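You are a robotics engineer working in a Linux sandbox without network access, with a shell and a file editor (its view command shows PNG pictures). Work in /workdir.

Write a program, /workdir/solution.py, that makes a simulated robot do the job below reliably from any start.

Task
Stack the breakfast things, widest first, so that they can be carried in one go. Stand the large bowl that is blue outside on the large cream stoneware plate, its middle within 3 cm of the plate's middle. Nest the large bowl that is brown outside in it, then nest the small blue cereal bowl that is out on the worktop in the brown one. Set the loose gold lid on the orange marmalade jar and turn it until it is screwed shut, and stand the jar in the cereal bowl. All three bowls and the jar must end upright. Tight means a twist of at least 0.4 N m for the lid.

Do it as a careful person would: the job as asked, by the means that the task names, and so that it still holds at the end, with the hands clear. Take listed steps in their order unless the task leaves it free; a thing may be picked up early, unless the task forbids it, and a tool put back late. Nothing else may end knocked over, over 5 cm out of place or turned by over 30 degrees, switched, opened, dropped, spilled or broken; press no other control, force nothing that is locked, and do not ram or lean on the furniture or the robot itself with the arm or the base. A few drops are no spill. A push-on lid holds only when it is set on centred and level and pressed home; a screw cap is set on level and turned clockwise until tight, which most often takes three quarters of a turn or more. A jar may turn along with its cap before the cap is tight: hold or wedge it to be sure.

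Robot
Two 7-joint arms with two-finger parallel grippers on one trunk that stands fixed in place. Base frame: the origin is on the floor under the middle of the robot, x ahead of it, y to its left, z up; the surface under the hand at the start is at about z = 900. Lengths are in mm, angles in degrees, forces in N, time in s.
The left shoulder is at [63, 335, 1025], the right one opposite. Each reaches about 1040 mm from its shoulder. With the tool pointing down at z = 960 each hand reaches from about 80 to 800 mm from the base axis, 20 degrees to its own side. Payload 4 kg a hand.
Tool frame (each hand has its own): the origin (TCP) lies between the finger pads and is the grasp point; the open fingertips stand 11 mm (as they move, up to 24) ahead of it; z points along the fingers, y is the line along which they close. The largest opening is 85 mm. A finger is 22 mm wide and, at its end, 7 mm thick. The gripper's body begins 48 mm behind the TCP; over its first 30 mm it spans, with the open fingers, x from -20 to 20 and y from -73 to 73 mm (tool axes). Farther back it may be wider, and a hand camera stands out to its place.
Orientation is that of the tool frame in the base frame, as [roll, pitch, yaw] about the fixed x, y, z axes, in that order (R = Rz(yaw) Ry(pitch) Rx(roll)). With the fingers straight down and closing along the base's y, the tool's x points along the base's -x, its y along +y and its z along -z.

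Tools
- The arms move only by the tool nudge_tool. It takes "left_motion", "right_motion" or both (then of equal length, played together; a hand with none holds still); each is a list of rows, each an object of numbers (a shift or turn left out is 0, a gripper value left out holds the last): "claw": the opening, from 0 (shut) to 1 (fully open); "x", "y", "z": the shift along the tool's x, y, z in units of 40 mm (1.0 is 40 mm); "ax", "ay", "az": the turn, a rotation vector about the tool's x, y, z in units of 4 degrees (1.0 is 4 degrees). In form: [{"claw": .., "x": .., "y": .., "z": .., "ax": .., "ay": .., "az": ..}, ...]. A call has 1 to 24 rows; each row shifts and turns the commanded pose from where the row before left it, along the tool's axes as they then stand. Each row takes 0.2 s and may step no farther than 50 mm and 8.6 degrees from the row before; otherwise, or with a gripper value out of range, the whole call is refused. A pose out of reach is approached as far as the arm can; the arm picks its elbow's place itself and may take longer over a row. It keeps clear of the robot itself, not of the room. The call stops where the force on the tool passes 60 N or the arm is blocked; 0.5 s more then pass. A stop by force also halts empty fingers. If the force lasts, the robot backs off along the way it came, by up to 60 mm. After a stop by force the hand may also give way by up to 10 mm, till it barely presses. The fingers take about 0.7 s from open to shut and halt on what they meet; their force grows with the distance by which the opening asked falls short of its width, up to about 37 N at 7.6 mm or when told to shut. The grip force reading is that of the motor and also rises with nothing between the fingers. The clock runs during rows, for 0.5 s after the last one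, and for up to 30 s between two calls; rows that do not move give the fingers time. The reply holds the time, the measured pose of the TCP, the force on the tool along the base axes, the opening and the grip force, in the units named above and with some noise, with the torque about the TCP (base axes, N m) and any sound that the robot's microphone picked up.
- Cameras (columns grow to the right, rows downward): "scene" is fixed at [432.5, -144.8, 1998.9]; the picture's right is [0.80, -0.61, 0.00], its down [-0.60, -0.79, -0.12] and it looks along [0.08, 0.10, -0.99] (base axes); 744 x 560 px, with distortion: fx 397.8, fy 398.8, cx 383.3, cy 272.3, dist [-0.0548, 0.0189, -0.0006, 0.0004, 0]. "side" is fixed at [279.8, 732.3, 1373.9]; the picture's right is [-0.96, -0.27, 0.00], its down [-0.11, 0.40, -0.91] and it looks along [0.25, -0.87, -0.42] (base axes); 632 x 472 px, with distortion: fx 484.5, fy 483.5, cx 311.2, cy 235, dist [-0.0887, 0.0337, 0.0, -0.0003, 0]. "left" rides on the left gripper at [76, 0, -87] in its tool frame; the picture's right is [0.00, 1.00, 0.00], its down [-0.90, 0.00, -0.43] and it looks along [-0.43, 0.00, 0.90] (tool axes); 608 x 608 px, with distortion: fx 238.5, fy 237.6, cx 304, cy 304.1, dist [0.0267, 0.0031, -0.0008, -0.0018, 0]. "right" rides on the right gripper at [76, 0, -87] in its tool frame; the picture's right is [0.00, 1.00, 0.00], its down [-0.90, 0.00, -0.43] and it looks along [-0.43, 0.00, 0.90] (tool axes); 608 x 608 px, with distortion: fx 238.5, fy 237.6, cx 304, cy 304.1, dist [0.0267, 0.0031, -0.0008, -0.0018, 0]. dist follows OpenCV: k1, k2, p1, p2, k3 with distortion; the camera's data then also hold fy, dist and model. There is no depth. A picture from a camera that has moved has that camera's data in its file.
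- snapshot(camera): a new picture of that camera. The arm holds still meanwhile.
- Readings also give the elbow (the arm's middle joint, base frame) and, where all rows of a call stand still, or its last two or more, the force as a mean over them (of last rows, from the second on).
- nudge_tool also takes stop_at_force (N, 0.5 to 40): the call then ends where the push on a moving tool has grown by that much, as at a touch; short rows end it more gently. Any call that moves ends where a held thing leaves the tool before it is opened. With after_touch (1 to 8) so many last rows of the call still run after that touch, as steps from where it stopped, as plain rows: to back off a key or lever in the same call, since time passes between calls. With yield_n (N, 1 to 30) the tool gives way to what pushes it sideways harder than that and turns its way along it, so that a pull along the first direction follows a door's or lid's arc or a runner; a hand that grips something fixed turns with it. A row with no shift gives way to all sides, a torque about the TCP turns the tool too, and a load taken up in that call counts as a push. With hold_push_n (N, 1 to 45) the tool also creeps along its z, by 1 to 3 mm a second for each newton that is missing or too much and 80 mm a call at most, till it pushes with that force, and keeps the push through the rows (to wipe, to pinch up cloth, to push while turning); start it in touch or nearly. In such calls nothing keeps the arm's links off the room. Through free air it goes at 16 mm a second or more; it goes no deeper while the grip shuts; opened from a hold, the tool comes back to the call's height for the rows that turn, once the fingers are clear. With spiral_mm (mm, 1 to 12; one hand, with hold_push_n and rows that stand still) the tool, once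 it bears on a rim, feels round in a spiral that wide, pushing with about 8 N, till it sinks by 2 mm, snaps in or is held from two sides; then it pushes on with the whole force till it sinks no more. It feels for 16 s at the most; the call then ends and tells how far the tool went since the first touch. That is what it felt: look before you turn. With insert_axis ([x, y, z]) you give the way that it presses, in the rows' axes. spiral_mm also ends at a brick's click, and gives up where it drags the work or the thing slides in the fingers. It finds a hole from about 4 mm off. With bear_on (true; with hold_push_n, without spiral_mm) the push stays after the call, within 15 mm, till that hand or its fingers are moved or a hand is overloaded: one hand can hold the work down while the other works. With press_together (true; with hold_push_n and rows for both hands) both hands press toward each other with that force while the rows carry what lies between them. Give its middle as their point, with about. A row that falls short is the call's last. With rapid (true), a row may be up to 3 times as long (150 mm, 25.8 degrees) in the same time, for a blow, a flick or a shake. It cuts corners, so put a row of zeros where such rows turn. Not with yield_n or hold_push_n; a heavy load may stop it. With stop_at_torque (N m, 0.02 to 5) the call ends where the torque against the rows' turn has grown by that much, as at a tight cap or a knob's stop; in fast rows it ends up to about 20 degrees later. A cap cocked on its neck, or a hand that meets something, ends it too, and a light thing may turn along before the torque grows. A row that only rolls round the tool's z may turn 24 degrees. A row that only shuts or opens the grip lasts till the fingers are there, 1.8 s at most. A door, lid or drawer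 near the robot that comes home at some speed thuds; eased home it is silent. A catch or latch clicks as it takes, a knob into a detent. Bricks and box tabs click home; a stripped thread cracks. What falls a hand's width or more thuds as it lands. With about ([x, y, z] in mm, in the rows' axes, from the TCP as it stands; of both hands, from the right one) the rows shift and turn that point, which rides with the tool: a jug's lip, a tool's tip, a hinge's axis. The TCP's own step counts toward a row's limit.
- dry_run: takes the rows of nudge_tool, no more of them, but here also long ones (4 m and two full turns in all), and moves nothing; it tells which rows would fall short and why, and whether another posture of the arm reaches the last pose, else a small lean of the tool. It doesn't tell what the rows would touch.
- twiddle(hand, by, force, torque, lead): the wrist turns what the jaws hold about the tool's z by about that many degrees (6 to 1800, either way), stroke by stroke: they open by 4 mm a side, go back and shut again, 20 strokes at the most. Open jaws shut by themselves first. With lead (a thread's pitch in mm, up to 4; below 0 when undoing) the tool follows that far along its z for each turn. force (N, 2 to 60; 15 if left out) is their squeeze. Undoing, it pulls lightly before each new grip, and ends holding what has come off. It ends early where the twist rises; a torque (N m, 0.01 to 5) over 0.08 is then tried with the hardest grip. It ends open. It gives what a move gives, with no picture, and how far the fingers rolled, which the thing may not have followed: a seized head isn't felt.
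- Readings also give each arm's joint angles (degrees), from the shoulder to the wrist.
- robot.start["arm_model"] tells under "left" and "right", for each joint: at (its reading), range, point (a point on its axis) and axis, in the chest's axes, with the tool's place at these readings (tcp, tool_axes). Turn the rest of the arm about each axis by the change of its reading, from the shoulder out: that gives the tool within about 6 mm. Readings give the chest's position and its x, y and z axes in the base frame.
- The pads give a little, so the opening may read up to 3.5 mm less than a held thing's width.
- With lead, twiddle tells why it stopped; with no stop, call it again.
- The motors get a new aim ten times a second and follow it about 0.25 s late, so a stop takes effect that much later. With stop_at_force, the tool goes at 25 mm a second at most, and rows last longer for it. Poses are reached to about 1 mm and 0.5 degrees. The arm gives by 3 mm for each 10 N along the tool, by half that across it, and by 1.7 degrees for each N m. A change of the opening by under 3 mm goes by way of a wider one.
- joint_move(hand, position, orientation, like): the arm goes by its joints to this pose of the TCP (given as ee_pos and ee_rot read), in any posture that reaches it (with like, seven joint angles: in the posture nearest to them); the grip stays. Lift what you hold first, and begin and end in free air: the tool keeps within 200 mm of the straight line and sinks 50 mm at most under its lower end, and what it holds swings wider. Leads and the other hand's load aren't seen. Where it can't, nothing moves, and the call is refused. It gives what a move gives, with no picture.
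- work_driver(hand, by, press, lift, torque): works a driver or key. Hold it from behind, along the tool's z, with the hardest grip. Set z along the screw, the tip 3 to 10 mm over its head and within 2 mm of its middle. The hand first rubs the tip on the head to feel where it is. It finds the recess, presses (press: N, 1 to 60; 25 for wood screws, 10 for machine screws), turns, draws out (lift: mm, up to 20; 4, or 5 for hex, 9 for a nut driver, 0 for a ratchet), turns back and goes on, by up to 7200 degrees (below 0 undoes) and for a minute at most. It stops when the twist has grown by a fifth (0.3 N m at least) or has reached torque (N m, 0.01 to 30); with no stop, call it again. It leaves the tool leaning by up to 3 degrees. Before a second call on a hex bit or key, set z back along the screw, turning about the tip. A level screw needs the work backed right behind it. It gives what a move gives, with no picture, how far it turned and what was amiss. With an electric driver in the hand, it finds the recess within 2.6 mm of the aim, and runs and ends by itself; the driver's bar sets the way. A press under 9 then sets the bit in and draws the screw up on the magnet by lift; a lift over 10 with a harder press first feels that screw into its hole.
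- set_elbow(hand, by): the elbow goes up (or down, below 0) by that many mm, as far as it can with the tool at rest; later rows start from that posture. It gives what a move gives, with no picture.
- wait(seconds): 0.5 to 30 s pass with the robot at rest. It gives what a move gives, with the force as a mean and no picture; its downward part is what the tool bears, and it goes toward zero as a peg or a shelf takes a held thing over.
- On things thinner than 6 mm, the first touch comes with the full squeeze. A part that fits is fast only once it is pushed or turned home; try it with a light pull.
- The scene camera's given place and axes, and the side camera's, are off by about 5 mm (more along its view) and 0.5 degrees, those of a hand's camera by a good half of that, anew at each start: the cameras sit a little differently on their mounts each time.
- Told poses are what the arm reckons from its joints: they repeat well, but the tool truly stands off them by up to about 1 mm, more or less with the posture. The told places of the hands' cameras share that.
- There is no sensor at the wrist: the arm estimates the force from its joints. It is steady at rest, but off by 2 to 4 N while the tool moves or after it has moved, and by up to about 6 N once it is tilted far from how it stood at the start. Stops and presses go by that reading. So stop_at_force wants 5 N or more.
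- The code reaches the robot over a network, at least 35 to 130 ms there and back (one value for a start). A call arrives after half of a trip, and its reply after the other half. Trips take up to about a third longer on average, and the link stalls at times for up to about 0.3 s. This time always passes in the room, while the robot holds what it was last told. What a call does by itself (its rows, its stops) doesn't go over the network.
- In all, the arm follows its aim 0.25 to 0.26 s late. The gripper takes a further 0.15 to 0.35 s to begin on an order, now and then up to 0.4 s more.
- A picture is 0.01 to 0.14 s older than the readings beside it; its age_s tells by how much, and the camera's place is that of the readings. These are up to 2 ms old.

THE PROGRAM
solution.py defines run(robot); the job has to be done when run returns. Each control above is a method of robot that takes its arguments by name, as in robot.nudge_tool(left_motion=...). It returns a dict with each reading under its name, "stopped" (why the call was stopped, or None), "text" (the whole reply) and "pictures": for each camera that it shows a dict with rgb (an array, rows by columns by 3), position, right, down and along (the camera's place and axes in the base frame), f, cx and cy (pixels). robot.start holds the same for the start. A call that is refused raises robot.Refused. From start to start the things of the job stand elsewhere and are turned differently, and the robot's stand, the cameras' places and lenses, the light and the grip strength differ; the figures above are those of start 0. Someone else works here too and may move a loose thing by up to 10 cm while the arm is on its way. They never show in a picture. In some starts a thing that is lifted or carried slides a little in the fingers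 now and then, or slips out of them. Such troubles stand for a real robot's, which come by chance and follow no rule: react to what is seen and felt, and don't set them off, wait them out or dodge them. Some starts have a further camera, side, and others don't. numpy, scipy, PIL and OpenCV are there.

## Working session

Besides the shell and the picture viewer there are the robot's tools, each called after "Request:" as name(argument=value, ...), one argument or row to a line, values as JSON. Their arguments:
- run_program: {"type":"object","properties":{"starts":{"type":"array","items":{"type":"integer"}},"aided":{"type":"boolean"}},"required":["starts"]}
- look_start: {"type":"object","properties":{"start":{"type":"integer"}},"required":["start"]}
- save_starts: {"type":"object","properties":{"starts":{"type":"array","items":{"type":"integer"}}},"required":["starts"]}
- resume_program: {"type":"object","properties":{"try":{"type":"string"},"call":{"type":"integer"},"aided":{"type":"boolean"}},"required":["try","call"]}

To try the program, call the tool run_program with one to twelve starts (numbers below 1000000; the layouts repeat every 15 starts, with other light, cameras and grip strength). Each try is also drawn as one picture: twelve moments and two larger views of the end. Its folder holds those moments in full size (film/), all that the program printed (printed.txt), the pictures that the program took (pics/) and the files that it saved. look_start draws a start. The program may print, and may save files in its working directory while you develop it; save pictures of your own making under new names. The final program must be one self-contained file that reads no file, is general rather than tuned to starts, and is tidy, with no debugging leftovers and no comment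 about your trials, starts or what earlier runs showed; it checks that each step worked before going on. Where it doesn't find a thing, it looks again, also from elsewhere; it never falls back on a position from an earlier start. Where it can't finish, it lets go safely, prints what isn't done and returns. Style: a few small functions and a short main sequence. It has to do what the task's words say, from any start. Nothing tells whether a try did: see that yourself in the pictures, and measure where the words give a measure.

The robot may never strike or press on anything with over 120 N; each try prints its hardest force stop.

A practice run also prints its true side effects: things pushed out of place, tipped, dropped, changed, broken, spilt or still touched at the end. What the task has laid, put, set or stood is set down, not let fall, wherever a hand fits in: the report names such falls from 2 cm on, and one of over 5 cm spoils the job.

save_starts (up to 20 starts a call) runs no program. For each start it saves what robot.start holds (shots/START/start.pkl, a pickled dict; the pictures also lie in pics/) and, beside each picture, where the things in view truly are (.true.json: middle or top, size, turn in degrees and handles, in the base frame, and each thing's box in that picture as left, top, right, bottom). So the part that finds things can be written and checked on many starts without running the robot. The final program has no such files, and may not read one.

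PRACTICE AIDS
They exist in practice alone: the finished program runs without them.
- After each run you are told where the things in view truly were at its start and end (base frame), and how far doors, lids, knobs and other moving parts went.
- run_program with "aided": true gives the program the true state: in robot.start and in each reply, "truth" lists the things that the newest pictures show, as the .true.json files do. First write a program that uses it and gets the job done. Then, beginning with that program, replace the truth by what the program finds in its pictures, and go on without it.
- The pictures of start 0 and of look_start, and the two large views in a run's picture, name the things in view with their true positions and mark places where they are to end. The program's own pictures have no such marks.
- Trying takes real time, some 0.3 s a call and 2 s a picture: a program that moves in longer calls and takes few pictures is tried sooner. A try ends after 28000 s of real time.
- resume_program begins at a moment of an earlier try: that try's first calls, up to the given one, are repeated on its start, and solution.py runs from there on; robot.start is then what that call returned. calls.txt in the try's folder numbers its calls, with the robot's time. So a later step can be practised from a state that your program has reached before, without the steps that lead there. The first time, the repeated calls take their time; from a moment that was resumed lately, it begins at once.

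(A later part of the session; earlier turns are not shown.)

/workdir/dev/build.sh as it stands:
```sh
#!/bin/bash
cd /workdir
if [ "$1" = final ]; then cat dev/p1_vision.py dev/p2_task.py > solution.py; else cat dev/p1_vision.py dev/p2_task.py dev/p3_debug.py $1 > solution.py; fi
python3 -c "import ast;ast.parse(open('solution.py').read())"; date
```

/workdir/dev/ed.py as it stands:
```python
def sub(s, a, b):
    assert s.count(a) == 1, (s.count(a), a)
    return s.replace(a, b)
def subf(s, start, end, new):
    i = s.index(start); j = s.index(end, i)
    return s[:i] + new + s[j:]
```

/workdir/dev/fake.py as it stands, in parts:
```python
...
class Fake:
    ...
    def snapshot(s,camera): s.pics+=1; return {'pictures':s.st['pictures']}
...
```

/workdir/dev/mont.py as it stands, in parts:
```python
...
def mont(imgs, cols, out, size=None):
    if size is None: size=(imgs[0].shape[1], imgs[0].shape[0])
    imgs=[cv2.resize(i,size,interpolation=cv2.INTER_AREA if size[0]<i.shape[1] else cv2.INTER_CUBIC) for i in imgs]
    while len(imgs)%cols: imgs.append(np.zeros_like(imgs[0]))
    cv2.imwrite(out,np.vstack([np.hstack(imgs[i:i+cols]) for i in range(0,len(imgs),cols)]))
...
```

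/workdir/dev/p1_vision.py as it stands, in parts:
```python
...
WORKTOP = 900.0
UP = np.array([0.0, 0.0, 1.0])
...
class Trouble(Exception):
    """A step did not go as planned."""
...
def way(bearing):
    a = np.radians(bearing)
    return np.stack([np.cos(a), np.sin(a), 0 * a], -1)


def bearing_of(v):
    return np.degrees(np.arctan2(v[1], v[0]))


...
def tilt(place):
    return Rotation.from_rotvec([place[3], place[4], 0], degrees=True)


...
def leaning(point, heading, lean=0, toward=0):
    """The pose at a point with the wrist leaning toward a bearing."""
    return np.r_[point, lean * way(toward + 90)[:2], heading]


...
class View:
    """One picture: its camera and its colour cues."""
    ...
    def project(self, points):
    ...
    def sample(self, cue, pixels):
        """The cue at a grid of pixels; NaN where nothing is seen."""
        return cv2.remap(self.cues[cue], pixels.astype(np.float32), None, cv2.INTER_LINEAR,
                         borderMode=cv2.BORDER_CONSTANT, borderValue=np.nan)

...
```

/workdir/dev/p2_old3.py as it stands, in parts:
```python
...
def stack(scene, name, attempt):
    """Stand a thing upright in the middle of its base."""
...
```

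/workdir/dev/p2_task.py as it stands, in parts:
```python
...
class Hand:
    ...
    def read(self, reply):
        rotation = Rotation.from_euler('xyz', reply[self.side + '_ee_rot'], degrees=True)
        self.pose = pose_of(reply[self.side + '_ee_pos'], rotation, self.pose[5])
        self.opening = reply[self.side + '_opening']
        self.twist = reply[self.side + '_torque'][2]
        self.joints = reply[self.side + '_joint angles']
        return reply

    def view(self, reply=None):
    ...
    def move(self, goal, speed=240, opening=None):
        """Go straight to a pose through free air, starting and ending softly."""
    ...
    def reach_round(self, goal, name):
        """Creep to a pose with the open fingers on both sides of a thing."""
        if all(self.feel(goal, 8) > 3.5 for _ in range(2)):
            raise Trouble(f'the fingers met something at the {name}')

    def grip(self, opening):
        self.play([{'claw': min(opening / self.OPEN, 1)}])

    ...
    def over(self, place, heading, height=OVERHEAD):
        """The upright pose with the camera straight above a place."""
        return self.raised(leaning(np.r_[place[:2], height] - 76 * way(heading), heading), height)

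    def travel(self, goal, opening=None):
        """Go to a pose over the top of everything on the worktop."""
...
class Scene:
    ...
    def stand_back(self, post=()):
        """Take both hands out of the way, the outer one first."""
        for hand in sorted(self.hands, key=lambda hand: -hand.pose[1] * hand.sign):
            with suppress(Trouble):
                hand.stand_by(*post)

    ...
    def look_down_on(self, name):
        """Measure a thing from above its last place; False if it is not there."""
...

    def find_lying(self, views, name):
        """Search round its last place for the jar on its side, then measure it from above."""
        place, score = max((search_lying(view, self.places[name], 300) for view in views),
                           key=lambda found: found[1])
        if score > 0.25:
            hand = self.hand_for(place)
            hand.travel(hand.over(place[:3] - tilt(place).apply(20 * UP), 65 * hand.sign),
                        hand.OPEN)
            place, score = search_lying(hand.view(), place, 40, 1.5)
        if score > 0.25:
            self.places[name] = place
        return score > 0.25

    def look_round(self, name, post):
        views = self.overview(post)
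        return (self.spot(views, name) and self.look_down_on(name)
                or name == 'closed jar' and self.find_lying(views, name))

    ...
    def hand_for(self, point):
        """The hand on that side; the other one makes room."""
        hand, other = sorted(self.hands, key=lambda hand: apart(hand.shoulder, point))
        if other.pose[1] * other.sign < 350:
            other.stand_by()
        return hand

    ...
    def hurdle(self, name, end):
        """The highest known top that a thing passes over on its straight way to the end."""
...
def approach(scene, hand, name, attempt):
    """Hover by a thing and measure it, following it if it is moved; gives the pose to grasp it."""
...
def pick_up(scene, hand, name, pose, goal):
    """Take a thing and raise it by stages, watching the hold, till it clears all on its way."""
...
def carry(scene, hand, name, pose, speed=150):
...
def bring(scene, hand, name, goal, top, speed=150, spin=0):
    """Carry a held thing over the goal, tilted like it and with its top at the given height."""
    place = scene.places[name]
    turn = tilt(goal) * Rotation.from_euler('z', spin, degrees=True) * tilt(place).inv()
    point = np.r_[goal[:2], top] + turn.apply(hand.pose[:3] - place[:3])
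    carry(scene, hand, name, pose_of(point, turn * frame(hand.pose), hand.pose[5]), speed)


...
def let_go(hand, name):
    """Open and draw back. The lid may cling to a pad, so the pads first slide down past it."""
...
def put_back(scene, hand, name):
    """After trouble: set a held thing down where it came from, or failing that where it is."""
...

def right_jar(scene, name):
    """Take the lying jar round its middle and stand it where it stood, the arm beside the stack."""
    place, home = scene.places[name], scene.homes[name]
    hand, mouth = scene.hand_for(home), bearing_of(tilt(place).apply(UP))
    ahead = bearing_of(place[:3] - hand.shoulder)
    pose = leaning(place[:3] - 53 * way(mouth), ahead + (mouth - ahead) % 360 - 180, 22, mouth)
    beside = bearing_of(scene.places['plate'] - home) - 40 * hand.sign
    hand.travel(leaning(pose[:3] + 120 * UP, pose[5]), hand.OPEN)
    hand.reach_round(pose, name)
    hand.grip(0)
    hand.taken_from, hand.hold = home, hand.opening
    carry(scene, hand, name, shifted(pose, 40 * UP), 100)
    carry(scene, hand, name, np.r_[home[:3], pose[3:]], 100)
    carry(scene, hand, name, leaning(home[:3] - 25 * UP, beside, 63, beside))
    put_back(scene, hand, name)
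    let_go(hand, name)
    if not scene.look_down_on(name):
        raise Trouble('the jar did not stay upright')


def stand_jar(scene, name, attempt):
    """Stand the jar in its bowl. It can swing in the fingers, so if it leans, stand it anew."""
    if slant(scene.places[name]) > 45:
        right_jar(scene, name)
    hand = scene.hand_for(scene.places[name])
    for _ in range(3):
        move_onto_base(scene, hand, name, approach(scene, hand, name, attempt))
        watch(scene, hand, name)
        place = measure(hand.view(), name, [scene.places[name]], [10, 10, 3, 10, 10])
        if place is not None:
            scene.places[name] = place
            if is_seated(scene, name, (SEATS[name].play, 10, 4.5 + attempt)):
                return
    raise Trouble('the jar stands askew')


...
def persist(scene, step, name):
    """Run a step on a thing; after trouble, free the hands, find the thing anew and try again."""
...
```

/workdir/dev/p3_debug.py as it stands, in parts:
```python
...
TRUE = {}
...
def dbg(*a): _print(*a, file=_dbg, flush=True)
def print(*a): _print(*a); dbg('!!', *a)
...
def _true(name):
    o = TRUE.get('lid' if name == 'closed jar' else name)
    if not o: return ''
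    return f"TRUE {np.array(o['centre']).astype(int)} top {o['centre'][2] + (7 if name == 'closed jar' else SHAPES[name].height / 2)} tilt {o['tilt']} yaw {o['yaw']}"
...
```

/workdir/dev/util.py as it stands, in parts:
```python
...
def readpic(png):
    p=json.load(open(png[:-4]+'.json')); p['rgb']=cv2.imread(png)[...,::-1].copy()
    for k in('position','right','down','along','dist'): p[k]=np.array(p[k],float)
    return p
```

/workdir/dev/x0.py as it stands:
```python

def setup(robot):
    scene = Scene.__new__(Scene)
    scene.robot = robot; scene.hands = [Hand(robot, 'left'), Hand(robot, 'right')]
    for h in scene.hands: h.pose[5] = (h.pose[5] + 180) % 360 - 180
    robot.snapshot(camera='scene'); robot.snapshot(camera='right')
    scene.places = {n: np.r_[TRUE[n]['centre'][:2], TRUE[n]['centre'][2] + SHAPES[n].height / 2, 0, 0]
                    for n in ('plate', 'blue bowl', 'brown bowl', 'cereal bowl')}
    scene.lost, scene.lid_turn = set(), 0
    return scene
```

Request:
resume_program(
  try="036_start30016",
  call=199,
  aided=true,
)

```text
start 30016: the program ran to its end; ended at 960 s after 287 calls; force stops 0; side effects: none; picture: runs/042_start30016/film.png
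truly, at the start (base frame, mm): serving bowl middle [457.0, 231.0, 950.0], turned -91.0 degrees; large stoneware plate middle [427.0, -60.0, 912.0], turned 85.0 degrees; serving bowl middle [411.0, -441.0, 950.0], turned 9.0 degrees; serving bowl top [457.0, 231.0, 908.0], turned -91.0 degrees; cereal bowl middle [793.0, 174.0, 934.0], turned -88.0 degrees; serving bowl brown top [411.0, -441.0, 908.0], turned 9.0 degrees; orange marmalade jar middle [630.0, 40.0, 951.0], turned -90.0 degrees; dirty bowl top [793.0, 174.0, 908.0], turned -88.0 degrees; lid middle [630.0, 180.0, 907.0], turned -90.0 degrees; mug middle [400.0, 432.0, 947.0], turned -90.0 degrees
truly, at the end (base frame, mm): serving bowl middle [424.0, -52.0, 958.0], turned -95.0 degrees; large stoneware plate middle [427.0, -60.0, 912.0], turned 85.0 degrees; serving bowl middle [423.0, -53.0, 987.0], turned 33.0 degrees; serving bowl top [424.0, -52.0, 916.0], turned -95.0 degrees; cereal bowl middle [420.0, -51.0, 979.0], turned -110.0 degrees; serving bowl brown top [422.0, -53.0, 945.0], turned 33.0 degrees; orange marmalade jar middle [510.0, 250.0, 951.0], turned -100.0 degrees; dirty bowl top [420.0, -51.0, 953.0], turned -110.0 degrees; lid middle [510.0, 250.0, 1000.0], turned -6.0 degrees; mug middle [400.0, 432.0, 947.0], turned -90.0 degrees; notepad middle [597.0, -420.0, 904.0], turned -90.0 degrees; sink plug middle [580.0, 495.0, 914.0], turned -90.0 degrees; mug middle [625.0, -590.0, 947.0], turned -120.0 degrees
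truly, parts that move: washing-up liquid flip lid turns from 0 (shut) to 150 (open) degrees: -0 at the start, -0 to -0 on the way, -0 at the end; spray bottle trigger turns from 0 (shut) to 20 (open) degrees: -0 at the start, -0 to -0 on the way, -0 at the end; top drawer slides from 0 (shut) to 575 (open) mm: 0 at the start, 0 to 0 on the way, 0 at the end; left crockery cupboard door turns from 0 (shut) to 108 (open) degrees: 0 at the start, 0 to 0 on the way, 0 at the end
((400, 230), 170, 60) seen [347. 224.] 170 0.53 true [347. 225.] 170
   release tilt 1 z 952.0 tcp 955
((430, 200), -90, 60) seen [444. 146.] -90 0.55 true [446. 147.] -90
   release tilt 18 z 957.0 tcp 961
((500, 280), 20, 60) seen [545. 299.] 20 0.44 true [547. 300.] 20
   release tilt 0 z 952.0 tcp 952
((350, 170), -150, 60) seen [310. 134.] -150 0.4 true [311. 134.] -149
   release tilt 0 z 952.0 tcp 955
lay: the left hand did not get there (fell short)
Trouble: the left hand did not get there (fell short)
   release tilt 90 z 936.0 tcp 1000
Trouble: the left hand did not get there (fell short)
   release tilt 90 z 936.0 tcp 1015
Trouble: the left hand did not get there (fell short)
   release tilt 90 z 936.0 tcp 1039
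Trouble: the left hand did not get there (fell short)
   release tilt 90 z 936.0 tcp 1058
Trouble: the left hand did not get there (fell short)
   release tilt 90 z 936.0 tcp 1078
((580, 200), -30, 60) seen [622. 185.] -35 0.31 true [617. 186.] -36
   release tilt 3 z 953.0 tcp 965
```

```bash
cd /workdir; cut -c1-230 runs/042_start30016/dbg.txt | grep "carry\|right_jar\|feel<<\|put_back\|!!\|    L\|  M "  | sed 's/ Tz [-0-9.]* / /' | cut -c1-150; ls runs/042_start30016/pics/*left.png | wc -l
```

```text
    M closed jar [ 505.  247. 1007.    0.    0.] -> None seen 1.00 match 0.29 n3 TRUE [354 224 936] top 943.0 tilt 90 yaw 80.0
    L [347. 224.] 170 0.56
    L [908.  71.] -95 0.13
    L [344. 221.] 170 0.51
    L [347. 224.] 170 0.53
!! ((400, 230), 170, 60) seen [347. 224.] 170 0.53 true [347. 225.] 170
#36 411.5 l feel<<genexpr> [398.7 214.9 936.4] F [-0.6  0.9  0. ] o 85.1 0.0 j [44, 2, 22, 133, 8, 24, -19]  
#37 413.3 l grip<right_jar [398.9 214.9 936.8] F [-0.1  1.2  1.9] o 71.5 31.6 j [44, 2, 22, 133, 8, 24, -18]  
#38 414.9 l move<carry [399.  213.8 975.9] F [-1.2  2.  -4.5] o 71.5 31.7 j [44, -2, 21, 127, 11, 34, -22]  
#39 417.5 l move<carry [ 505.2  247.7 1006.5] F [-1.1  0.  -4.4] o 71.5 31.7 j [34, 8, 26, 111, -7, 40, 6]  
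#40 422.7 l move<carry [505.4 247.9 994.6] F [-0.5  2.1 -3.7] o 71.5 31.6 j [56, 11, 28, 122, 52, 35, 8]  
#41 427.9 l move<carry [504.4 246.8 981.8] F [ 1.4  0.7 -7.5] o 70.8 30.2 j [67, 27, 25, 128, 80, 52, 33]  
#42 429.0 l move<carry [505.  246.  981.6] F [ 2.7  3.8 -7.1] o 70.8 30.5 j [69, 31, 26, 128, 82, 55, 27]  
#43 431.5 l feel<put_back [504.6 246.9 954.7] F [ 2.6  3.2 -5.6] o 70.8 30.4 j [68, 36, 25, 129, 85, 53, 20] TOUCH 
#44 432.9 l feel<put_back [504.9 246.  955. ] F [ 1.7  2.5 -5.4] o 70.8 30.3 j [68, 36, 25, 130, 85, 53, 20] TOUCH 
!!    release tilt 1 z 952.0 tcp 955
    M closed jar [ 505.9  246.4 1007.     0.     0. ] -> [ 507.4  247.8 1004.7   -0.     0. ] seen 1.00 match 0.99 n1 TRUE [ 508  249 1000] top 1007.0
    M closed jar [ 505.  247. 1007.    0.    0.] -> None seen 1.00 match 0.28 n3 TRUE [446 154 934] top 941.0 tilt 90 yaw -3.0
    L [443. 128.] -95 0.46
    L [908.  71.] -95 0.12
    L [443. 146.] -90 0.56
    L [444.5 146. ] -90 0.55
!! ((430, 200), -90, 60) seen [444. 146.] -90 0.55 true [446. 147.] -90
#88 527.8 l feel<<genexpr> [445.2 199.1 936.6] F [-0.8  1.7 -1.2] o 84.9 0.2 j [51, 29, 27, 96, 8, 67, -120]  
#89 529.5 l grip<right_jar [445.7 199.  937. ] F [-1.2  1.9 -0.2] o 69.2 32.3 j [50, 29, 27, 96, 8, 67, -120]  
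#90 530.9 l move<carry [443.9 199.1 976. ] F [ 1.4  0.5 -7.5] o 69.2 31.9 j [51, 26, 27, 93, 8, 73, -119]  
#91 532.9 l move<carry [ 505.5  247.1 1006.4] F [ 1.6  0.9 -6.7] o 69.2 31.6 j [42, 28, 28, 83, 9, 77, -108]  
#92 537.4 l move<carry [505.  246.6 999.7] F [ 1.9  2.7 -4.9] o 69.2 31.7 j [42, 22, 18, 96, 25, 65, -68]  
#93 541.8 l move<carry [505.3 246.6 994.4] F [ 1.   2.4 -4.1] o 69.2 31.2 j [43, 19, 10, 108, 44, 57, -33]  
#94 546.2 l move<carry [505.2 247.6 988.3] F [-0.6  1.8 -5.8] o 69.2 32.3 j [46, 20, 4, 118, 65, 56, -1]  
#95 550.6 l move<carry [505.7 246.7 982.4] F [ 2.8  3.6 -7.6] o 69.2 31.7 j [50, 26, 4, 126, 82, 62, 31]  
#96 551.7 l move<carry [503.3 247.2 981.8] F [ 2.   1.8 -5.8] o 69.2 31.5 j [53, 30, 4, 128, 85, 66, 24]  
#97 553.8 l feel<put_back [503.2 247.8 961.2] F [ 0.8  2.1 -4.9] o 69.2 31.7 j [53, 33, 4, 129, 87, 66, 19] TOUCH 
#98 555.2 l feel<put_back [503.7 247.4 961.2] F [ 2.7  2.9 -6.7] o 69.2 31.1 j [53, 33, 4, 129, 86, 66, 19] TOUCH 
!!    release tilt 18 z 957.0 tcp 961
    M closed jar [ 504.9  247.  1007.     0.     0. ] -> [ 528.9  265.9 1005.6   -0.     0. ] seen 1.00 match 1.00 n3 TRUE [ 530  267 1000] top 1007.0
    M closed jar [ 505.  247. 1007.    0.    0.] -> None seen 1.00 match 0.23 n3 TRUE [540 298 936] top 943.0 tilt 90 yaw 110.0
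    L [551. 302.] 20 0.6
    L [908.  71.] -95 0.12
    L [548. 296.] 20 0.28
    L [545. 299.] 20 0.44
!! ((500, 280), 20, 60) seen [545. 299.] 20 0.44 true [547. 300.] 20
#142 658.3 l feel<<genexpr> [495.5 281.8 935.5] F [-0.8  2.3 -1. ] o 85.1 0.1 j [-17, 42, -32, 76, 10, 86, 146]  
#143 660.2 l grip<right_jar [495.3 281.6 935.4] F [ 0.8  0.1 -0.2] o 70.4 31.6 j [-17, 42, -32, 76, 10, 86, 146]  
#144 661.6 l move<carry [495.4 280.4 976.6] F [-1.9  3.  -3.6] o 70.4 32.0 j [-16, 40, -33, 72, 9, 92, 145]  
#145 663.1 l move<carry [ 504.6  246.5 1006.3] F [-2.1  2.5 -6.1] o 70.4 31.6 j [-12, 40, -34, 66, 8, 97, 142]  
#146 666.5 l move<carry [505.4 247.2 994.9] F [ 1.8  2.6 -5.6] o 70.4 31.3 j [4, 19, -25, 100, 33, 60, 108]  
#147 669.9 l move<carry [504.9 247.  981.7] F [ 2.9  3.9 -7.5] o 70.4 31.8 j [36, 28, -15, 126, 85, 70, 29]  
#148 670.9 l move<carry [505.1 248.3 981.1] F [ 2.7  1.8 -6.8] o 70.4 31.8 j [39, 31, -14, 128, 87, 75, 24]  
#149 673.0 l feel<put_back [504.5 247.7 952.2] F [ 3.8  1.7 -6. ] o 70.4 31.3 j [40, 36, -14, 128, 89, 76, 18]  
#150 674.0 l feel<put_back [505.2 249.  951.7] F [ 2.1  1.9 -4.1] o 70.4 32.0 j [40, 36, -13, 129, 90, 76, 18]  
!!    release tilt 0 z 952.0 tcp 952
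    M closed jar [ 505.3  247.2 1007.     0.     0. ] -> [ 504.4  247.6 1005.2   -0.     0. ] seen 1.00 match 1.00 n1 TRUE [ 505  249 1000] top 1007.0
    M closed jar [ 505.  247. 1007.    0.    0.] -> None seen 1.00 match 0.19 n3 TRUE [317 138 936] top 943.0 tilt 90 yaw -60.0
    L [302. 134.] -155 0.27
    L [908.  71.] -95 0.13
    L [311. 131.] -150 0.32
    L [309.5 134. ] -150 0.4
!! ((350, 170), -150, 60) seen [310. 134.] -150 0.4 true [311. 134.] -149
#193 766.2 l feel<<genexpr> [355.5 160.1 936.3] F [0.9 2.5 0.5] o 85.1 0.1 j [20, 12, -34, 123, 38, 51, -109]  
#194 768.1 l grip<right_jar [355.3 160.2 936.5] F [ 0.8  2.5 -0.7] o 71.5 31.6 j [20, 12, -34, 123, 38, 51, -109]  
#195 769.6 l move<carry [355.4 160.6 975.9] F [ 1.4  1.8 -5.2] o 71.5 31.4 j [18, 8, -35, 118, 32, 57, -101]  
#196 773.1 l move<carry [ 505.1  247.7 1006.8] F [ 0.1  1.2 -5.3] o 71.5 31.1 j [1, 14, -26, 104, 31, 54, -72]  
#197 777.5 l move<carry [504.  247.9 998.7] F [-0.2  0.  -5.7] o 71.5 31.7 j [5, 15, -33, 113, 54, 54, -41]  
#198 781.9 l move<carry [506.  246.3 990.8] F [ 0.8  1.4 -6. ] o 71.5 31.8 j [14, 21, -34, 120, 75, 64, -9]  
#199 786.5 l move<carry [505.1 247.7 982.2] F [ 1.9  0.6 -6.4] o 71.5 31.4 j [23, 31, -34, 125, 86, 80, 29]  
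#200 787.5 l move<carry [503.8 246.5 981.6] F [ 3.1  1.7 -3.8] o 71.5 31.8 j [27, 35, -31, 127, 89, 85, 23]  
#201 789.5 l feel<put_back [504.3 246.8 955. ] F [1.2 2.4 2.2] o 71.5 32.0 j [28, 39, -30, 128, 91, 86, 18]  
#202 790.6 l feel<put_back [504.3 246.8 954.9] F [3.9 3.8 8.5] o 71.3 31.7 j [28, 39, -30, 128, 91, 86, 18]  
!!    release tilt 0 z 952.0 tcp 955
    M closed jar [ 504.2  246.6 1007.     0.     0. ] -> [ 504.4  245.8 1005.2   -0.     0. ] seen 1.00 match 1.00 n1 TRUE [ 505  247 1000] top 1007.0
!! lay: the left hand did not get there (fell short)
!! Trouble: the left hand did not get there (fell short)
!!    release tilt 90 z 936.0 tcp 1000
!! Trouble: the left hand did not get there (fell short)
!!    release tilt 90 z 936.0 tcp 1015
!! Trouble: the left hand did not get there (fell short)
!!    release tilt 90 z 936.0 tcp 1039
!! Trouble: the left hand did not get there (fell short)
!!    release tilt 90 z 936.0 tcp 1058
!! Trouble: the left hand did not get there (fell short)
!!    release tilt 90 z 936.0 tcp 1078
    M closed jar [ 505.  247. 1007.    0.    0.] -> None seen 1.00 match 0.28 n3 TRUE [611 190 936] top 943.0 tilt 90 yaw -125.0
    L [581. 218.] -30 0.28
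    L [908.  71.] -95 0.13
    L [614. 182.] -35 0.25
    L [621.5 185. ] -35 0.31
!! ((580, 200), -30, 60) seen [622. 185.] -35 0.31 true [617. 186.] -36
#268 910.4 l feel<<genexpr> [578.  215.4 936. ] F [-0.9 -0.3 -1.8] o 84.9 0.2 j [24, 52, 20, 50, -6, 99, -153]  
#269 912.1 l grip<right_jar [578.1 215.6 936.2] F [-0.9  1.5  0.1] o 69.2 31.5 j [24, 52, 20, 50, -6, 99, -154]  
#270 913.5 l move<carry [578.5 215.7 975.5] F [ 0.1  2.7 -8.3] o 69.2 31.7 j [23, 51, 20, 45, -6, 105, -153]  
#271 915.5 l move<carry [ 505.2  247.1 1007.8] F [-0.1  2.3 -6.8] o 69.2 31.5 j [26, 38, 22, 66, -3, 99, -151]  
#272 920.8 l move<carry [ 504.9  247.1 1001.3] F [-1.4  1.6 -5.4] o 69.2 31.5 j [27, 26, 8, 83, 14, 78, -97]  
#273 926.0 l move<carry [505.4 247.2 994.4] F [ 0.4  2.4 -5.7] o 69.2 31.5 j [27, 20, -4, 100, 35, 63, -48]  
#274 931.3 l move<carry [504.7 247.3 988.5] F [ 1.4  0.6 -6.2] o 69.2 31.7 j [31, 20, -10, 114, 61, 60, -9]  
#275 936.5 l move<carry [505.  247.2 981.6] F [ 0.8  2.4 -6. ] o 69.2 32.1 j [37, 28, -14, 126, 84, 70, 30]  
#276 937.5 l move<carry [504.1 246.6 982.6] F [ 2.5  1.2 -8. ] o 69.2 32.0 j [40, 31, -14, 128, 87, 75, 24]  
#277 939.5 l feel<put_back [504.4 246.8 965.6] F [ 4.5  3.2 -6.6] o 69.2 31.7 j [40, 34, -13, 128, 88, 75, 20] TOUCH 
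#278 940.8 l feel<put_back [504.1 246.8 964.8] F [ 2.8  3.7 -5.5] o 69.2 31.8 j [40, 34, -13, 128, 88, 75, 20] TOUCH 
!!    release tilt 3 z 953.0 tcp 965
    M closed jar [ 504.5  246.5 1007.     0.     0. ] -> [ 509.2  248.7 1005.1   -0.    -0. ] seen 1.00 match 1.00 n1 TRUE [ 510  250 1000] top 1007.0
30
```

```bash
cd /workdir; python3 - <<'E'
import sys; sys.path.insert(0,'dev')
from ed import *
s=open('dev/p2_task.py').read()
s=subf(s,"    def find_lying(","    def look_round",'''    def find_lying(self, views, name, least=0.2):
        """Search round its last place for the jar on its side, then measure it from above."""
        place, score = max((search_lying(view, self.places[name], 300) for view in views),
                           key=lambda found: found[1])
        if score > least:
            hand, neck = self.hand_for(place), place[:3] - tilt(place).apply(20 * UP)
            hand.travel(hand.over(neck, 65 * hand.sign), hand.OPEN)
            self.places[name], score = search_lying(hand.view(), place, 40, 1.5)
        return score > least

''')
s=subf(s,"def right_jar(","def stand_jar(",'''def right_jar(scene, name):
    """Take the lying jar round its middle and stand it where it stood, the arm beside the stack."""
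    place, home = scene.places[name], scene.homes[name]
    hand, mouth = scene.hand_for(home), bearing_of(tilt(place).apply(UP))
    ahead = bearing_of(place[:3] - hand.shoulder)
    pose = leaning(place[:3] - 53 * way(mouth), ahead + (mouth - ahead) % 360 - 180, 22, mouth)
    hand.travel(leaning(pose[:3] + 120 * UP, pose[5]), hand.OPEN)
    hand.reach_round(pose, name)
    hand.grip(0)
    hand.taken_from, hand.hold = home, hand.opening
    height = scene.hurdle(name, home) + 88
    for point in (pose, home):
        carry(scene, hand, name, np.r_[point[:2], height, pose[3:]], 100)
    beside = bearing_of(scene.places['plate'] - home) - 40 * hand.sign
    carry(scene, hand, name, leaning(np.r_[home[:2], WORKTOP + 88], beside, 63, beside))
    put_back(scene, hand, name)
    let_go(hand, name)
    if not scene.look_down_on(name):
        raise Trouble('the jar did not stay upright')


''')
open('dev/p2_task.py','w').write(s)
E
cat dev/x0.py > dev/x7.py; cat >> dev/x7.py <<'E'
_sl = search_lying
def search_lying(*a):
    p, s = _sl(*a); dbg('    L', p[:2], round(bearing_of(tilt(p).apply(UP))), round(float(s), 2)); return p, s
def _run(robot):
    scene = setup(robot); name = 'closed jar'; hand = scene.hands[0]
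    home = np.r_[TRUE['jar']['centre'][:2], 1007, 0, 0.]
    scene.places[name] = home; scene.homes = {name: home}
    for off, height, tip in (((0, -20), 60, (42, 0)), ((0, 0), 80, (0, 42)), ((10, -70), 150, (0, 0))):
        pick_up(scene, hand, name, approach(scene, hand, name, 0), home)
        bring(scene, hand, name, home, max(scene.places[name][2], home[2] + height))
        bring(scene, hand, name, np.r_[home[:2] + off, 0, tip], home[2] + height)
        hand.grip(85); hand.hold = None; robot.wait(seconds=3)
        hand.move(leaning(hand.pose[:3] + 60 * UP, 0)); robot.snapshot(camera='left'); robot.snapshot(camera='scene')
        print('dropped', off, height, tip, '->', TRUE['jar']['centre'], TRUE['jar']['tilt'])
        scene.lost.add(name)
        ok = persist(scene, stand_jar, name); print(ok, _true('jar'))
        if not ok: break
    scene.stand_back()
E
dev/build.sh dev/x7.py
```

```text
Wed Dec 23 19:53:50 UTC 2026
```

Request:
resume_program(
  try="036_start30016",
  call=199,
  aided=true,
)

```text
start 30016: the program ran to its end; ended at 624 s after 184 calls; force stops 0; side effects: none; picture: runs/043_start30016/film.png
truly, at the start (base frame, mm): serving bowl middle [457.0, 231.0, 950.0], turned -91.0 degrees; large stoneware plate middle [427.0, -60.0, 912.0], turned 85.0 degrees; serving bowl middle [411.0, -441.0, 950.0], turned 9.0 degrees; serving bowl top [457.0, 231.0, 908.0], turned -91.0 degrees; cereal bowl middle [793.0, 174.0, 934.0], turned -88.0 degrees; serving bowl brown top [411.0, -441.0, 908.0], turned 9.0 degrees; orange marmalade jar middle [630.0, 40.0, 951.0], turned -90.0 degrees; dirty bowl top [793.0, 174.0, 908.0], turned -88.0 degrees; lid middle [630.0, 180.0, 907.0], turned -90.0 degrees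; mug middle [400.0, 432.0, 947.0], turned -90.0 degrees
truly, at the end (base frame, mm): serving bowl middle [424.0, -52.0, 958.0], turned -95.0 degrees; large stoneware plate middle [427.0, -60.0, 912.0], turned 85.0 degrees; serving bowl middle [423.0, -53.0, 987.0], turned 33.0 degrees; cereal bowl middle [420.0, -51.0, 979.0], turned -111.0 degrees; orange marmalade jar middle [420.0, -51.0, 1004.0], turned -98.0 degrees; dirty bowl top [419.0, -51.0, 953.0], turned -111.0 degrees; mug middle [400.0, 432.0, 947.0], turned -90.0 degrees; lid middle [421.0, -51.0, 1052.0], turned -4.0 degrees; notepad middle [597.0, -420.0, 904.0], turned -90.0 degrees; sink plug middle [580.0, 495.0, 914.0], turned -90.0 degrees; mug middle [625.0, -590.0, 947.0], turned -120.0 degrees
truly, parts that move: top drawer slides from 0 (shut) to 575 (open) mm: 0 at the start, 0 to 0 on the way, 0 at the end; washing-up liquid flip lid turns from 0 (shut) to 150 (open) degrees: -0 at the start, -0 to -0 on the way, -0 at the end; spray bottle trigger turns from 0 (shut) to 20 (open) degrees: -0 at the start, -0 to -0 on the way, -0 at the end
dropped (0, -20) 60 (42, 0) -> [497.0, 283.0, 951.0] 0
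True TRUE [ 421  -50 1004] top 1055.5 tilt 1 yaw -121.0
dropped (0, 0) 80 (0, 42) -> [432.0, 248.0, 951.0] 0
True TRUE [ 421  -51 1004] top 1055.5 tilt 1 yaw -127.0
dropped (10, -70) 150 (0, 0) -> [608.0, 272.0, 936.0] 90
True TRUE [ 420  -51 1004] top 1055.5 tilt 1 yaw -98.0
```

```bash
cd /workdir; python3 - <<'E'
import sys; sys.path.insert(0,'dev')
from ed import *
s=open('dev/x7.py').read()
s=sub(s,"(((0, -20), 60, (42, 0)), ((0, 0), 80, (0, 42)), ((10, -70), 150, (0, 0)))","(((-85, -295), 165, (0, 0)), ((-45, -140), 165, (0, 0)), ((-76, -262), 165, (0, 0)), ((-60, -200), 165, (0, 0)))")
open('dev/x8.py','w').write(s)
E
dev/build.sh dev/x8.py
```

```text
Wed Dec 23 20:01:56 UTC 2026
```

Request:
resume_program(
  try="036_start30016",
  call=199,
  aided=true,
)

```text
start 30016: the program crashed; ended at 346 s after 10 calls; force stops 0; side effects: jam jar is still touched; picture: runs/044_start30016/film.png
truly, at the start (base frame, mm): serving bowl middle [457.0, 231.0, 950.0], turned -91.0 degrees; large stoneware plate middle [427.0, -60.0, 912.0], turned 85.0 degrees; serving bowl middle [411.0, -441.0, 950.0], turned 9.0 degrees; serving bowl top [457.0, 231.0, 908.0], turned -91.0 degrees; cereal bowl middle [793.0, 174.0, 934.0], turned -88.0 degrees; serving bowl brown top [411.0, -441.0, 908.0], turned 9.0 degrees; orange marmalade jar middle [630.0, 40.0, 951.0], turned -90.0 degrees; dirty bowl top [793.0, 174.0, 908.0], turned -88.0 degrees; lid middle [630.0, 180.0, 907.0], turned -90.0 degrees; mug middle [400.0, 432.0, 947.0], turned -90.0 degrees
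truly, at the end (base frame, mm): serving bowl middle [424.0, -52.0, 958.0], turned -95.0 degrees; large stoneware plate middle [427.0, -60.0, 912.0], turned 85.0 degrees; serving bowl middle [423.0, -53.0, 987.0], turned 33.0 degrees; serving bowl top [424.0, -52.0, 916.0], turned -95.0 degrees; cereal bowl middle [420.0, -51.0, 979.0], turned -110.0 degrees; serving bowl brown top [422.0, -53.0, 945.0], turned 33.0 degrees; orange marmalade jar middle [503.0, 246.0, 951.0], turned -97.0 degrees; dirty bowl top [420.0, -51.0, 953.0], turned -110.0 degrees; lid middle [503.0, 246.0, 1000.0], turned -3.0 degrees; mug middle [400.0, 432.0, 947.0], turned -90.0 degrees; sponge middle [702.0, 413.0, 916.0]; steel scourer middle [750.0, 328.0, 916.0]; sink plug middle [580.0, 495.0, 914.0], turned -90.0 degrees; notepad middle [597.0, -420.0, 904.0], turned -90.0 degrees; book rest middle [876.0, 376.0, 941.0], turned -123.0 degrees; mug middle [625.0, -590.0, 947.0], turned -120.0 degrees
truly, parts that move: top drawer slides from 0 (shut) to 575 (open) mm: 0 at the start, 0 to 0 on the way, 0 at the end
Traceback (most recent call last):
  File "solution.py", line 1125, in run
    _run(Spy(robot))
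    ~~~~^^^^^^^^^^^^
  File "solution.py", line 1145, in _run
    pick_up(scene, hand, name, approach(scene, hand, name, 0), home)
    ~~~~~~~^^^^^^^^^^^^^^^^^^^^^^^^^^^^^^^^^^^^^^^^^^^^^^^^^^^^^^^^^
  File "solution.py", line 681, in pick_up
    raise Trouble(f'the {name} has slid in the fingers')
<run_path>.Trouble: the closed jar has slid in the fingers
```

```bash
cd /workdir; cut -c1-220 runs/044_start30016/dbg.txt; echo; head -16 runs/043_start30016/dbg.txt | cut -c1-220
```

```text
#1 snap scene
#2 snap right
#3 335.8 l move<travel [ 465.6  261.3 1110.2] F [-1.5 -0.8 -0.1] Tz 0.11 o 85.1 0.2 j [40, -5, 32, 104, -3, 56, 14]  
#4 337.4 l move<travel [ 464.5  262.2 1057.8] F [-1.1  1.9  2. ] Tz 0.0 o 85.1 0.0 j [39, -3, 32, 113, -6, 46, 17]  
#5 snap left
    S closed jar 1 [ 503.  247. 1007.] 0.81
    M closed jar [ 505.  247. 1007.    0.    0.] -> [ 504.6  247.  1004.5   -0.     0. ] seen 1.00 match 1.00 n1 TRUE [ 505  247 1000] top 1007.0 tilt 0 yaw 3.0
#6 339.1 l move<pick_up [ 479.9  256.4 1022. ] F [-1.2  1.8 -0.4] Tz 0.04 o 85.1 0.0 j [38, 2, 34, 116, -12, 39, 24]  
#7 342.3 l feel<<genexpr> [501.4 247.1 970.6] F [-0.8 -0.1 -1. ] Tz 0.1 o 85.1 0.1 j [33, 10, 31, 118, -24, 32, 34]  
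#8 344.2 l grip<pick_up [501.8 247.7 970.7] F [-0.4  2.   1.8] Tz 0.07 o 69.9 31.5 j [34, 10, 31, 118, -23, 31, 34]  
#9 345.4 l move<carry [502.5 247.4 992.3] F [ 0.4  1.1 -1. ] Tz -0.09 o 69.7 1.9 j [35, 8, 32, 116, -20, 35, 30]  
#10 snap left
    H closed jar [ 505.2  246.7 1026.1   -0.1   -0.2] -> [ 503.7  246.1 1006.3   -0.1   -0.2] seen 0.68 match 0.96 n1 TRUE [ 503  246 1000] top 1007.0 tilt 0 yaw -3.0

#1 snap scene
#2 snap right
#3 335.6 l move<travel [ 465.3  261.5 1110.7] F [-1.6 -0.1 -1.4] Tz 0.08 o 85.1 0.2 j [39, -6, 31, 105, -3, 55, 14]  
#4 337.2 l move<travel [ 464.3  261.9 1057.4] F [-0.9  1.8  0.9] Tz -0.03 o 85.1 0.0 j [38, -3, 32, 112, -6, 46, 17]  
#5 snap left
    S closed jar 1 [ 503.  247. 1007.] 0.81
    M closed jar [ 505.  247. 1007.    0.    0.] -> [ 504.7  247.  1004.5   -0.     0. ] seen 1.00 match 1.00 n1 TRUE [ 505  247 1000] top 1007.0 tilt 0 yaw 3.0
#6 338.9 l move<pick_up [ 480.1  256.7 1022.4] F [-0.7  0.6 -0.5] Tz 0.04 o 85.1 0.0 j [37, 2, 33, 115, -12, 40, 23]  
#7 342.1 l feel<<genexpr> [502.1 246.4 969.9] F [-0.6  0.  -0.3] Tz 0.14 o 85.1 0.1 j [33, 10, 31, 118, -24, 31, 34]  
#8 344.1 l grip<pick_up [501.6 246.8 970.6] F [-1.2  2.2  1.6] Tz 0.1 o 69.9 31.5 j [33, 10, 30, 119, -24, 31, 35]  
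#9 345.3 l move<carry [502.  247.1 990.1] F [ 0.2  2.  -5.5] Tz -0.16 o 69.9 31.6 j [34, 8, 32, 116, -20, 34, 31]  
#10 snap left
    H closed jar [ 505.2  247.1 1024.     0.2    0.3] -> [ 505.   246.2 1023.8    0.2    0.3] seen 0.42 match 0.96 n1 TRUE [ 505  246 1019] top 1026.0 tilt 0 yaw 2.0
#11 346.5 l move<carry [ 501.9  246.9 1003. ] F [-1.5  0.  -6.7] Tz 0.04 o 69.9 31.8 j [35, 7, 32, 114, -18, 37, 29]  
#12 snap left
    H closed jar [ 504.9  246.  1036.7    0.1    0.3] -> [ 504.8  245.6 1036.8    0.1    0.3] seen 0.42 match 0.96 n1 TRUE [ 505  246 1032] top 1039.0 tilt 0 yaw 2.0
```

```bash
cd /workdir; python3 - <<'E'
import sys; sys.path.insert(0,'dev')
from ed import *
s=open('dev/x8.py').read()
s=sub(s,"pick_up(scene, hand, name, approach(scene, hand, name, 0), home)","persist(scene, lambda s, n, a: pick_up(scene, hand, name, approach(scene, hand, name, a), home), name)")
open('dev/x8.py','w').write(s)
E
dev/build.sh dev/x8.py
```

```text
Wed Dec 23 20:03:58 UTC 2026
```

Request:
resume_program(
  try="036_start30016",
  call=199,
  aided=true,
)

```text
start 30016: the program ran to its end; ended at 760 s after 271 calls; force stops 0; side effects: jam jar tipped; picture: runs/045_start30016/film.png
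truly, at the start (base frame, mm): serving bowl middle [457.0, 231.0, 950.0], turned -91.0 degrees; large stoneware plate middle [427.0, -60.0, 912.0], turned 85.0 degrees; serving bowl middle [411.0, -441.0, 950.0], turned 9.0 degrees; serving bowl top [457.0, 231.0, 908.0], turned -91.0 degrees; cereal bowl middle [793.0, 174.0, 934.0], turned -88.0 degrees; serving bowl brown top [411.0, -441.0, 908.0], turned 9.0 degrees; orange marmalade jar middle [630.0, 40.0, 951.0], turned -90.0 degrees; dirty bowl top [793.0, 174.0, 908.0], turned -88.0 degrees; lid middle [630.0, 180.0, 907.0], turned -90.0 degrees; mug middle [400.0, 432.0, 947.0], turned -90.0 degrees
truly, at the end (base frame, mm): serving bowl middle [424.0, -52.0, 958.0], turned -95.0 degrees; large stoneware plate middle [427.0, -60.0, 912.0], turned 85.0 degrees; serving bowl middle [423.0, -52.0, 987.0], turned 33.0 degrees; serving bowl top [424.0, -52.0, 916.0], turned -95.0 degrees; cereal bowl middle [422.0, -50.0, 979.0], turned -109.0 degrees; serving bowl brown top [422.0, -53.0, 945.0], turned 33.0 degrees; orange marmalade jar middle [506.0, 240.0, 955.0], turned -157.0 degrees; dirty bowl top [422.0, -50.0, 953.0], turned -109.0 degrees; mug middle [400.0, 432.0, 947.0], turned -90.0 degrees; lid middle [506.0, 240.0, 907.0], turned 109.0 degrees; notepad middle [597.0, -420.0, 904.0], turned -90.0 degrees; sink plug middle [580.0, 495.0, 914.0], turned -90.0 degrees; mug middle [625.0, -590.0, 947.0], turned -120.0 degrees
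truly, parts that move: top drawer slides from 0 (shut) to 575 (open) mm: 0 at the start, 0 to 0 on the way, 0 at the end; washing-up liquid flip lid turns from 0 (shut) to 150 (open) degrees: -0 at the start, -0 to -0 on the way, -0 at the end
dropped (-85, -295) 165 (0, 0) -> [425.0, -53.0, 1004.0] 1
Trouble: the closed jar has slid in the fingers
True TRUE [ 422  -52 1004] top 1055.5 tilt 1 yaw -84.0
dropped (-45, -140) 165 (0, 0) -> [489.0, 224.0, 936.0] 90
Trouble: the jar did not stay upright
Trouble: the closed jar is nowhere to be seen
Trouble: the closed jar is nowhere to be seen
Trouble: the closed jar is nowhere to be seen
Trouble: the closed jar is nowhere to be seen
Trouble: the closed jar is nowhere to be seen
Trouble: the closed jar is nowhere to be seen
False TRUE [506 240 955] top 1006.5 tilt 180 yaw -157.0
```

```bash
cd /workdir; cut -c1-200 runs/045_start30016/dbg.txt | sed -n '/dropped (-45/,/did not stay/p' | grep -v "travel" | sed 's/ Tz [-0-9.]* / /'; ls runs/045_start30016/pics/*.png | sed 's/.*\///' | cat -n | sed -n 25,50p | tr '\n' ' '
```

```text
!! dropped (-45, -140) 165 (0, 0) -> [489.0, 224.0, 936.0] 90
#94 snap left
    S closed jar 1 [ 482.6  199.5 1007. ] 0.31
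    M closed jar [ 460.6  107.5 1007.     0.     0. ] -> None seen 0.45 match 0.37 n3 TRUE [498 271 936] top 943.0 tilt 90 yaw -10.0
#96 snap left
#97 snap right
#98 snap scene
    S closed jar 3 [ 649. -448. 1007.] 0.32
    L [506.6 282.5] 65 0.27
    L [476.6 324.5] 125 0.01
    L [494.6 279.5] 80 0.29
#101 snap left
    L [452.6 195.5] -135 0.21
#104 494.4 l feel<<genexpr> [489.7 232.1 935.7] F [ 3.3  2.9 -1.2] o 85.1 0.2 j [57, 23, 40, 109, 7, 44, -70]  
#105 496.3 l grip<right_jar [489.9 233.1 937.5] F [1.7 4.1 3.6] o 72.9 31.2 j [57, 23, 40, 109, 7, 44, -70]  
#106 497.7 l move<carry [489.9 232.9 986.4] F [ 2.5  0.8 -6.5] o 72.9 30.0 j [59, 19, 42, 104, 10, 52, -70]  
#107 498.9 l move<carry [505.3 246.5 988.1] F [-0.7  0.2 -5.4] o 72.5 30.5 j [55, 20, 41, 103, 8, 52, -67]  
#108 503.7 l move<carry [505.2 246.7 987.8] F [ 1.   0.5 -6.3] o 72.5 30.1 j [59, 17, 33, 112, 35, 44, -33]  
#109 508.3 l move<carry [505.5 247.  987.7] F [ 2.4  0.9 -6.4] o 72.5 29.5 j [63, 19, 29, 120, 60, 45, -2]  
#110 513.0 l move<carry [505.  246.8 988. ] F [ 1.2 -0.2 -7. ] o 71.3 26.1 j [67, 26, 26, 127, 79, 52, 34]  
#111 514.0 l check_hold<carry [505.1 246.8 988.1] F [ 0.5  0.7 -6.9] o 71.3 26.3 j [67, 26, 26, 127, 79, 52, 34]  
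#112 515.0 l move<carry [503.7 245.2 987.5] F [ 1.8  1.5 -8.2] o 71.3 25.7 j [69, 31, 26, 129, 82, 55, 26]  
#113 517.5 l feel<put_back [503.7 245.3 950.2] F [ 0.3  2.3 -6.5] o 71.3 25.8 j [69, 37, 26, 130, 86, 52, 18]  
#114 518.5 l feel<put_back [504.  245.6 951.6] F [-0.4  0.7 -8.6] o 71.3 26.3 j [69, 37, 26, 130, 86, 52, 18]  
#115 519.7 l grip<let_go [504.  245.6 951.7] F [ 1.2  3.4 -1.7] o 85.1 0.1 j [69, 37, 26, 130, 85, 53, 18]  
#116 522.5 l move<let_go [424.7 189.5 990.2] F [ 2.8  2.3 -1. ] o 85.1 0.1 j [82, 30, 20, 127, 67, 66, 28]  
#121 snap left
    S closed jar 1 [ 500.7  244.2 1007. ] 0.0
    M closed jar [ 504.7  246.2 1007.     0.     0. ] -> None seen 1.00 match 0.03 n3 TRUE [506 240 907] top 914.0 tilt 180 yaw 109.0
!! Trouble: the jar did not stay upright
    25	322_left.png     26	324_left.png     27	330_left.png     28	331_scene.png     29	336_left.png     30	338_left.png     31	339_right.png     32	340_scene.png     33	343_left.png     34	365_left.png     35	367_left.png     36	369_left.png     37	370_right.png     38	371_scene.png     39	374_left.png     40	377_left.png     41	378_right.png     42	379_scene.png     43	382_left.png     44	383_right.png     45	384_scene.png     46	387_left.png     47	392_left.png     48	394_left.png     49	395_right.png     50	396_scene.png 
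```

```bash
cd /workdir; python3 - <<'E'
import sys,glob; sys.path.insert(0,'dev')
from util import readpic; from mont import mont
from p1_vision import *
ims=[]
for k in ('336_left','338_left','340_scene','343_left'):
    p=readpic(f'runs/045_start30016/pics/{k}.png'); v=View(p)
    x,y=np.meshgrid(*[np.arange(-110,110,.75)]*2); g=np.stack([489+x,224-y,0*x+936],-1)
    px=v.project(g).astype(np.float32)
    ims+=[cv2.remap(p['rgb'][...,::-1].copy(),px,None,1)]+[cv2.cvtColor((255*np.nan_to_num(v.sample(c,px))).astype(np.uint8),cv2.COLOR_GRAY2BGR) for c in('gold','orange')]
mont(ims,6,'tmp/ov.png',(260,260))
E
```

```text
(no output)
```

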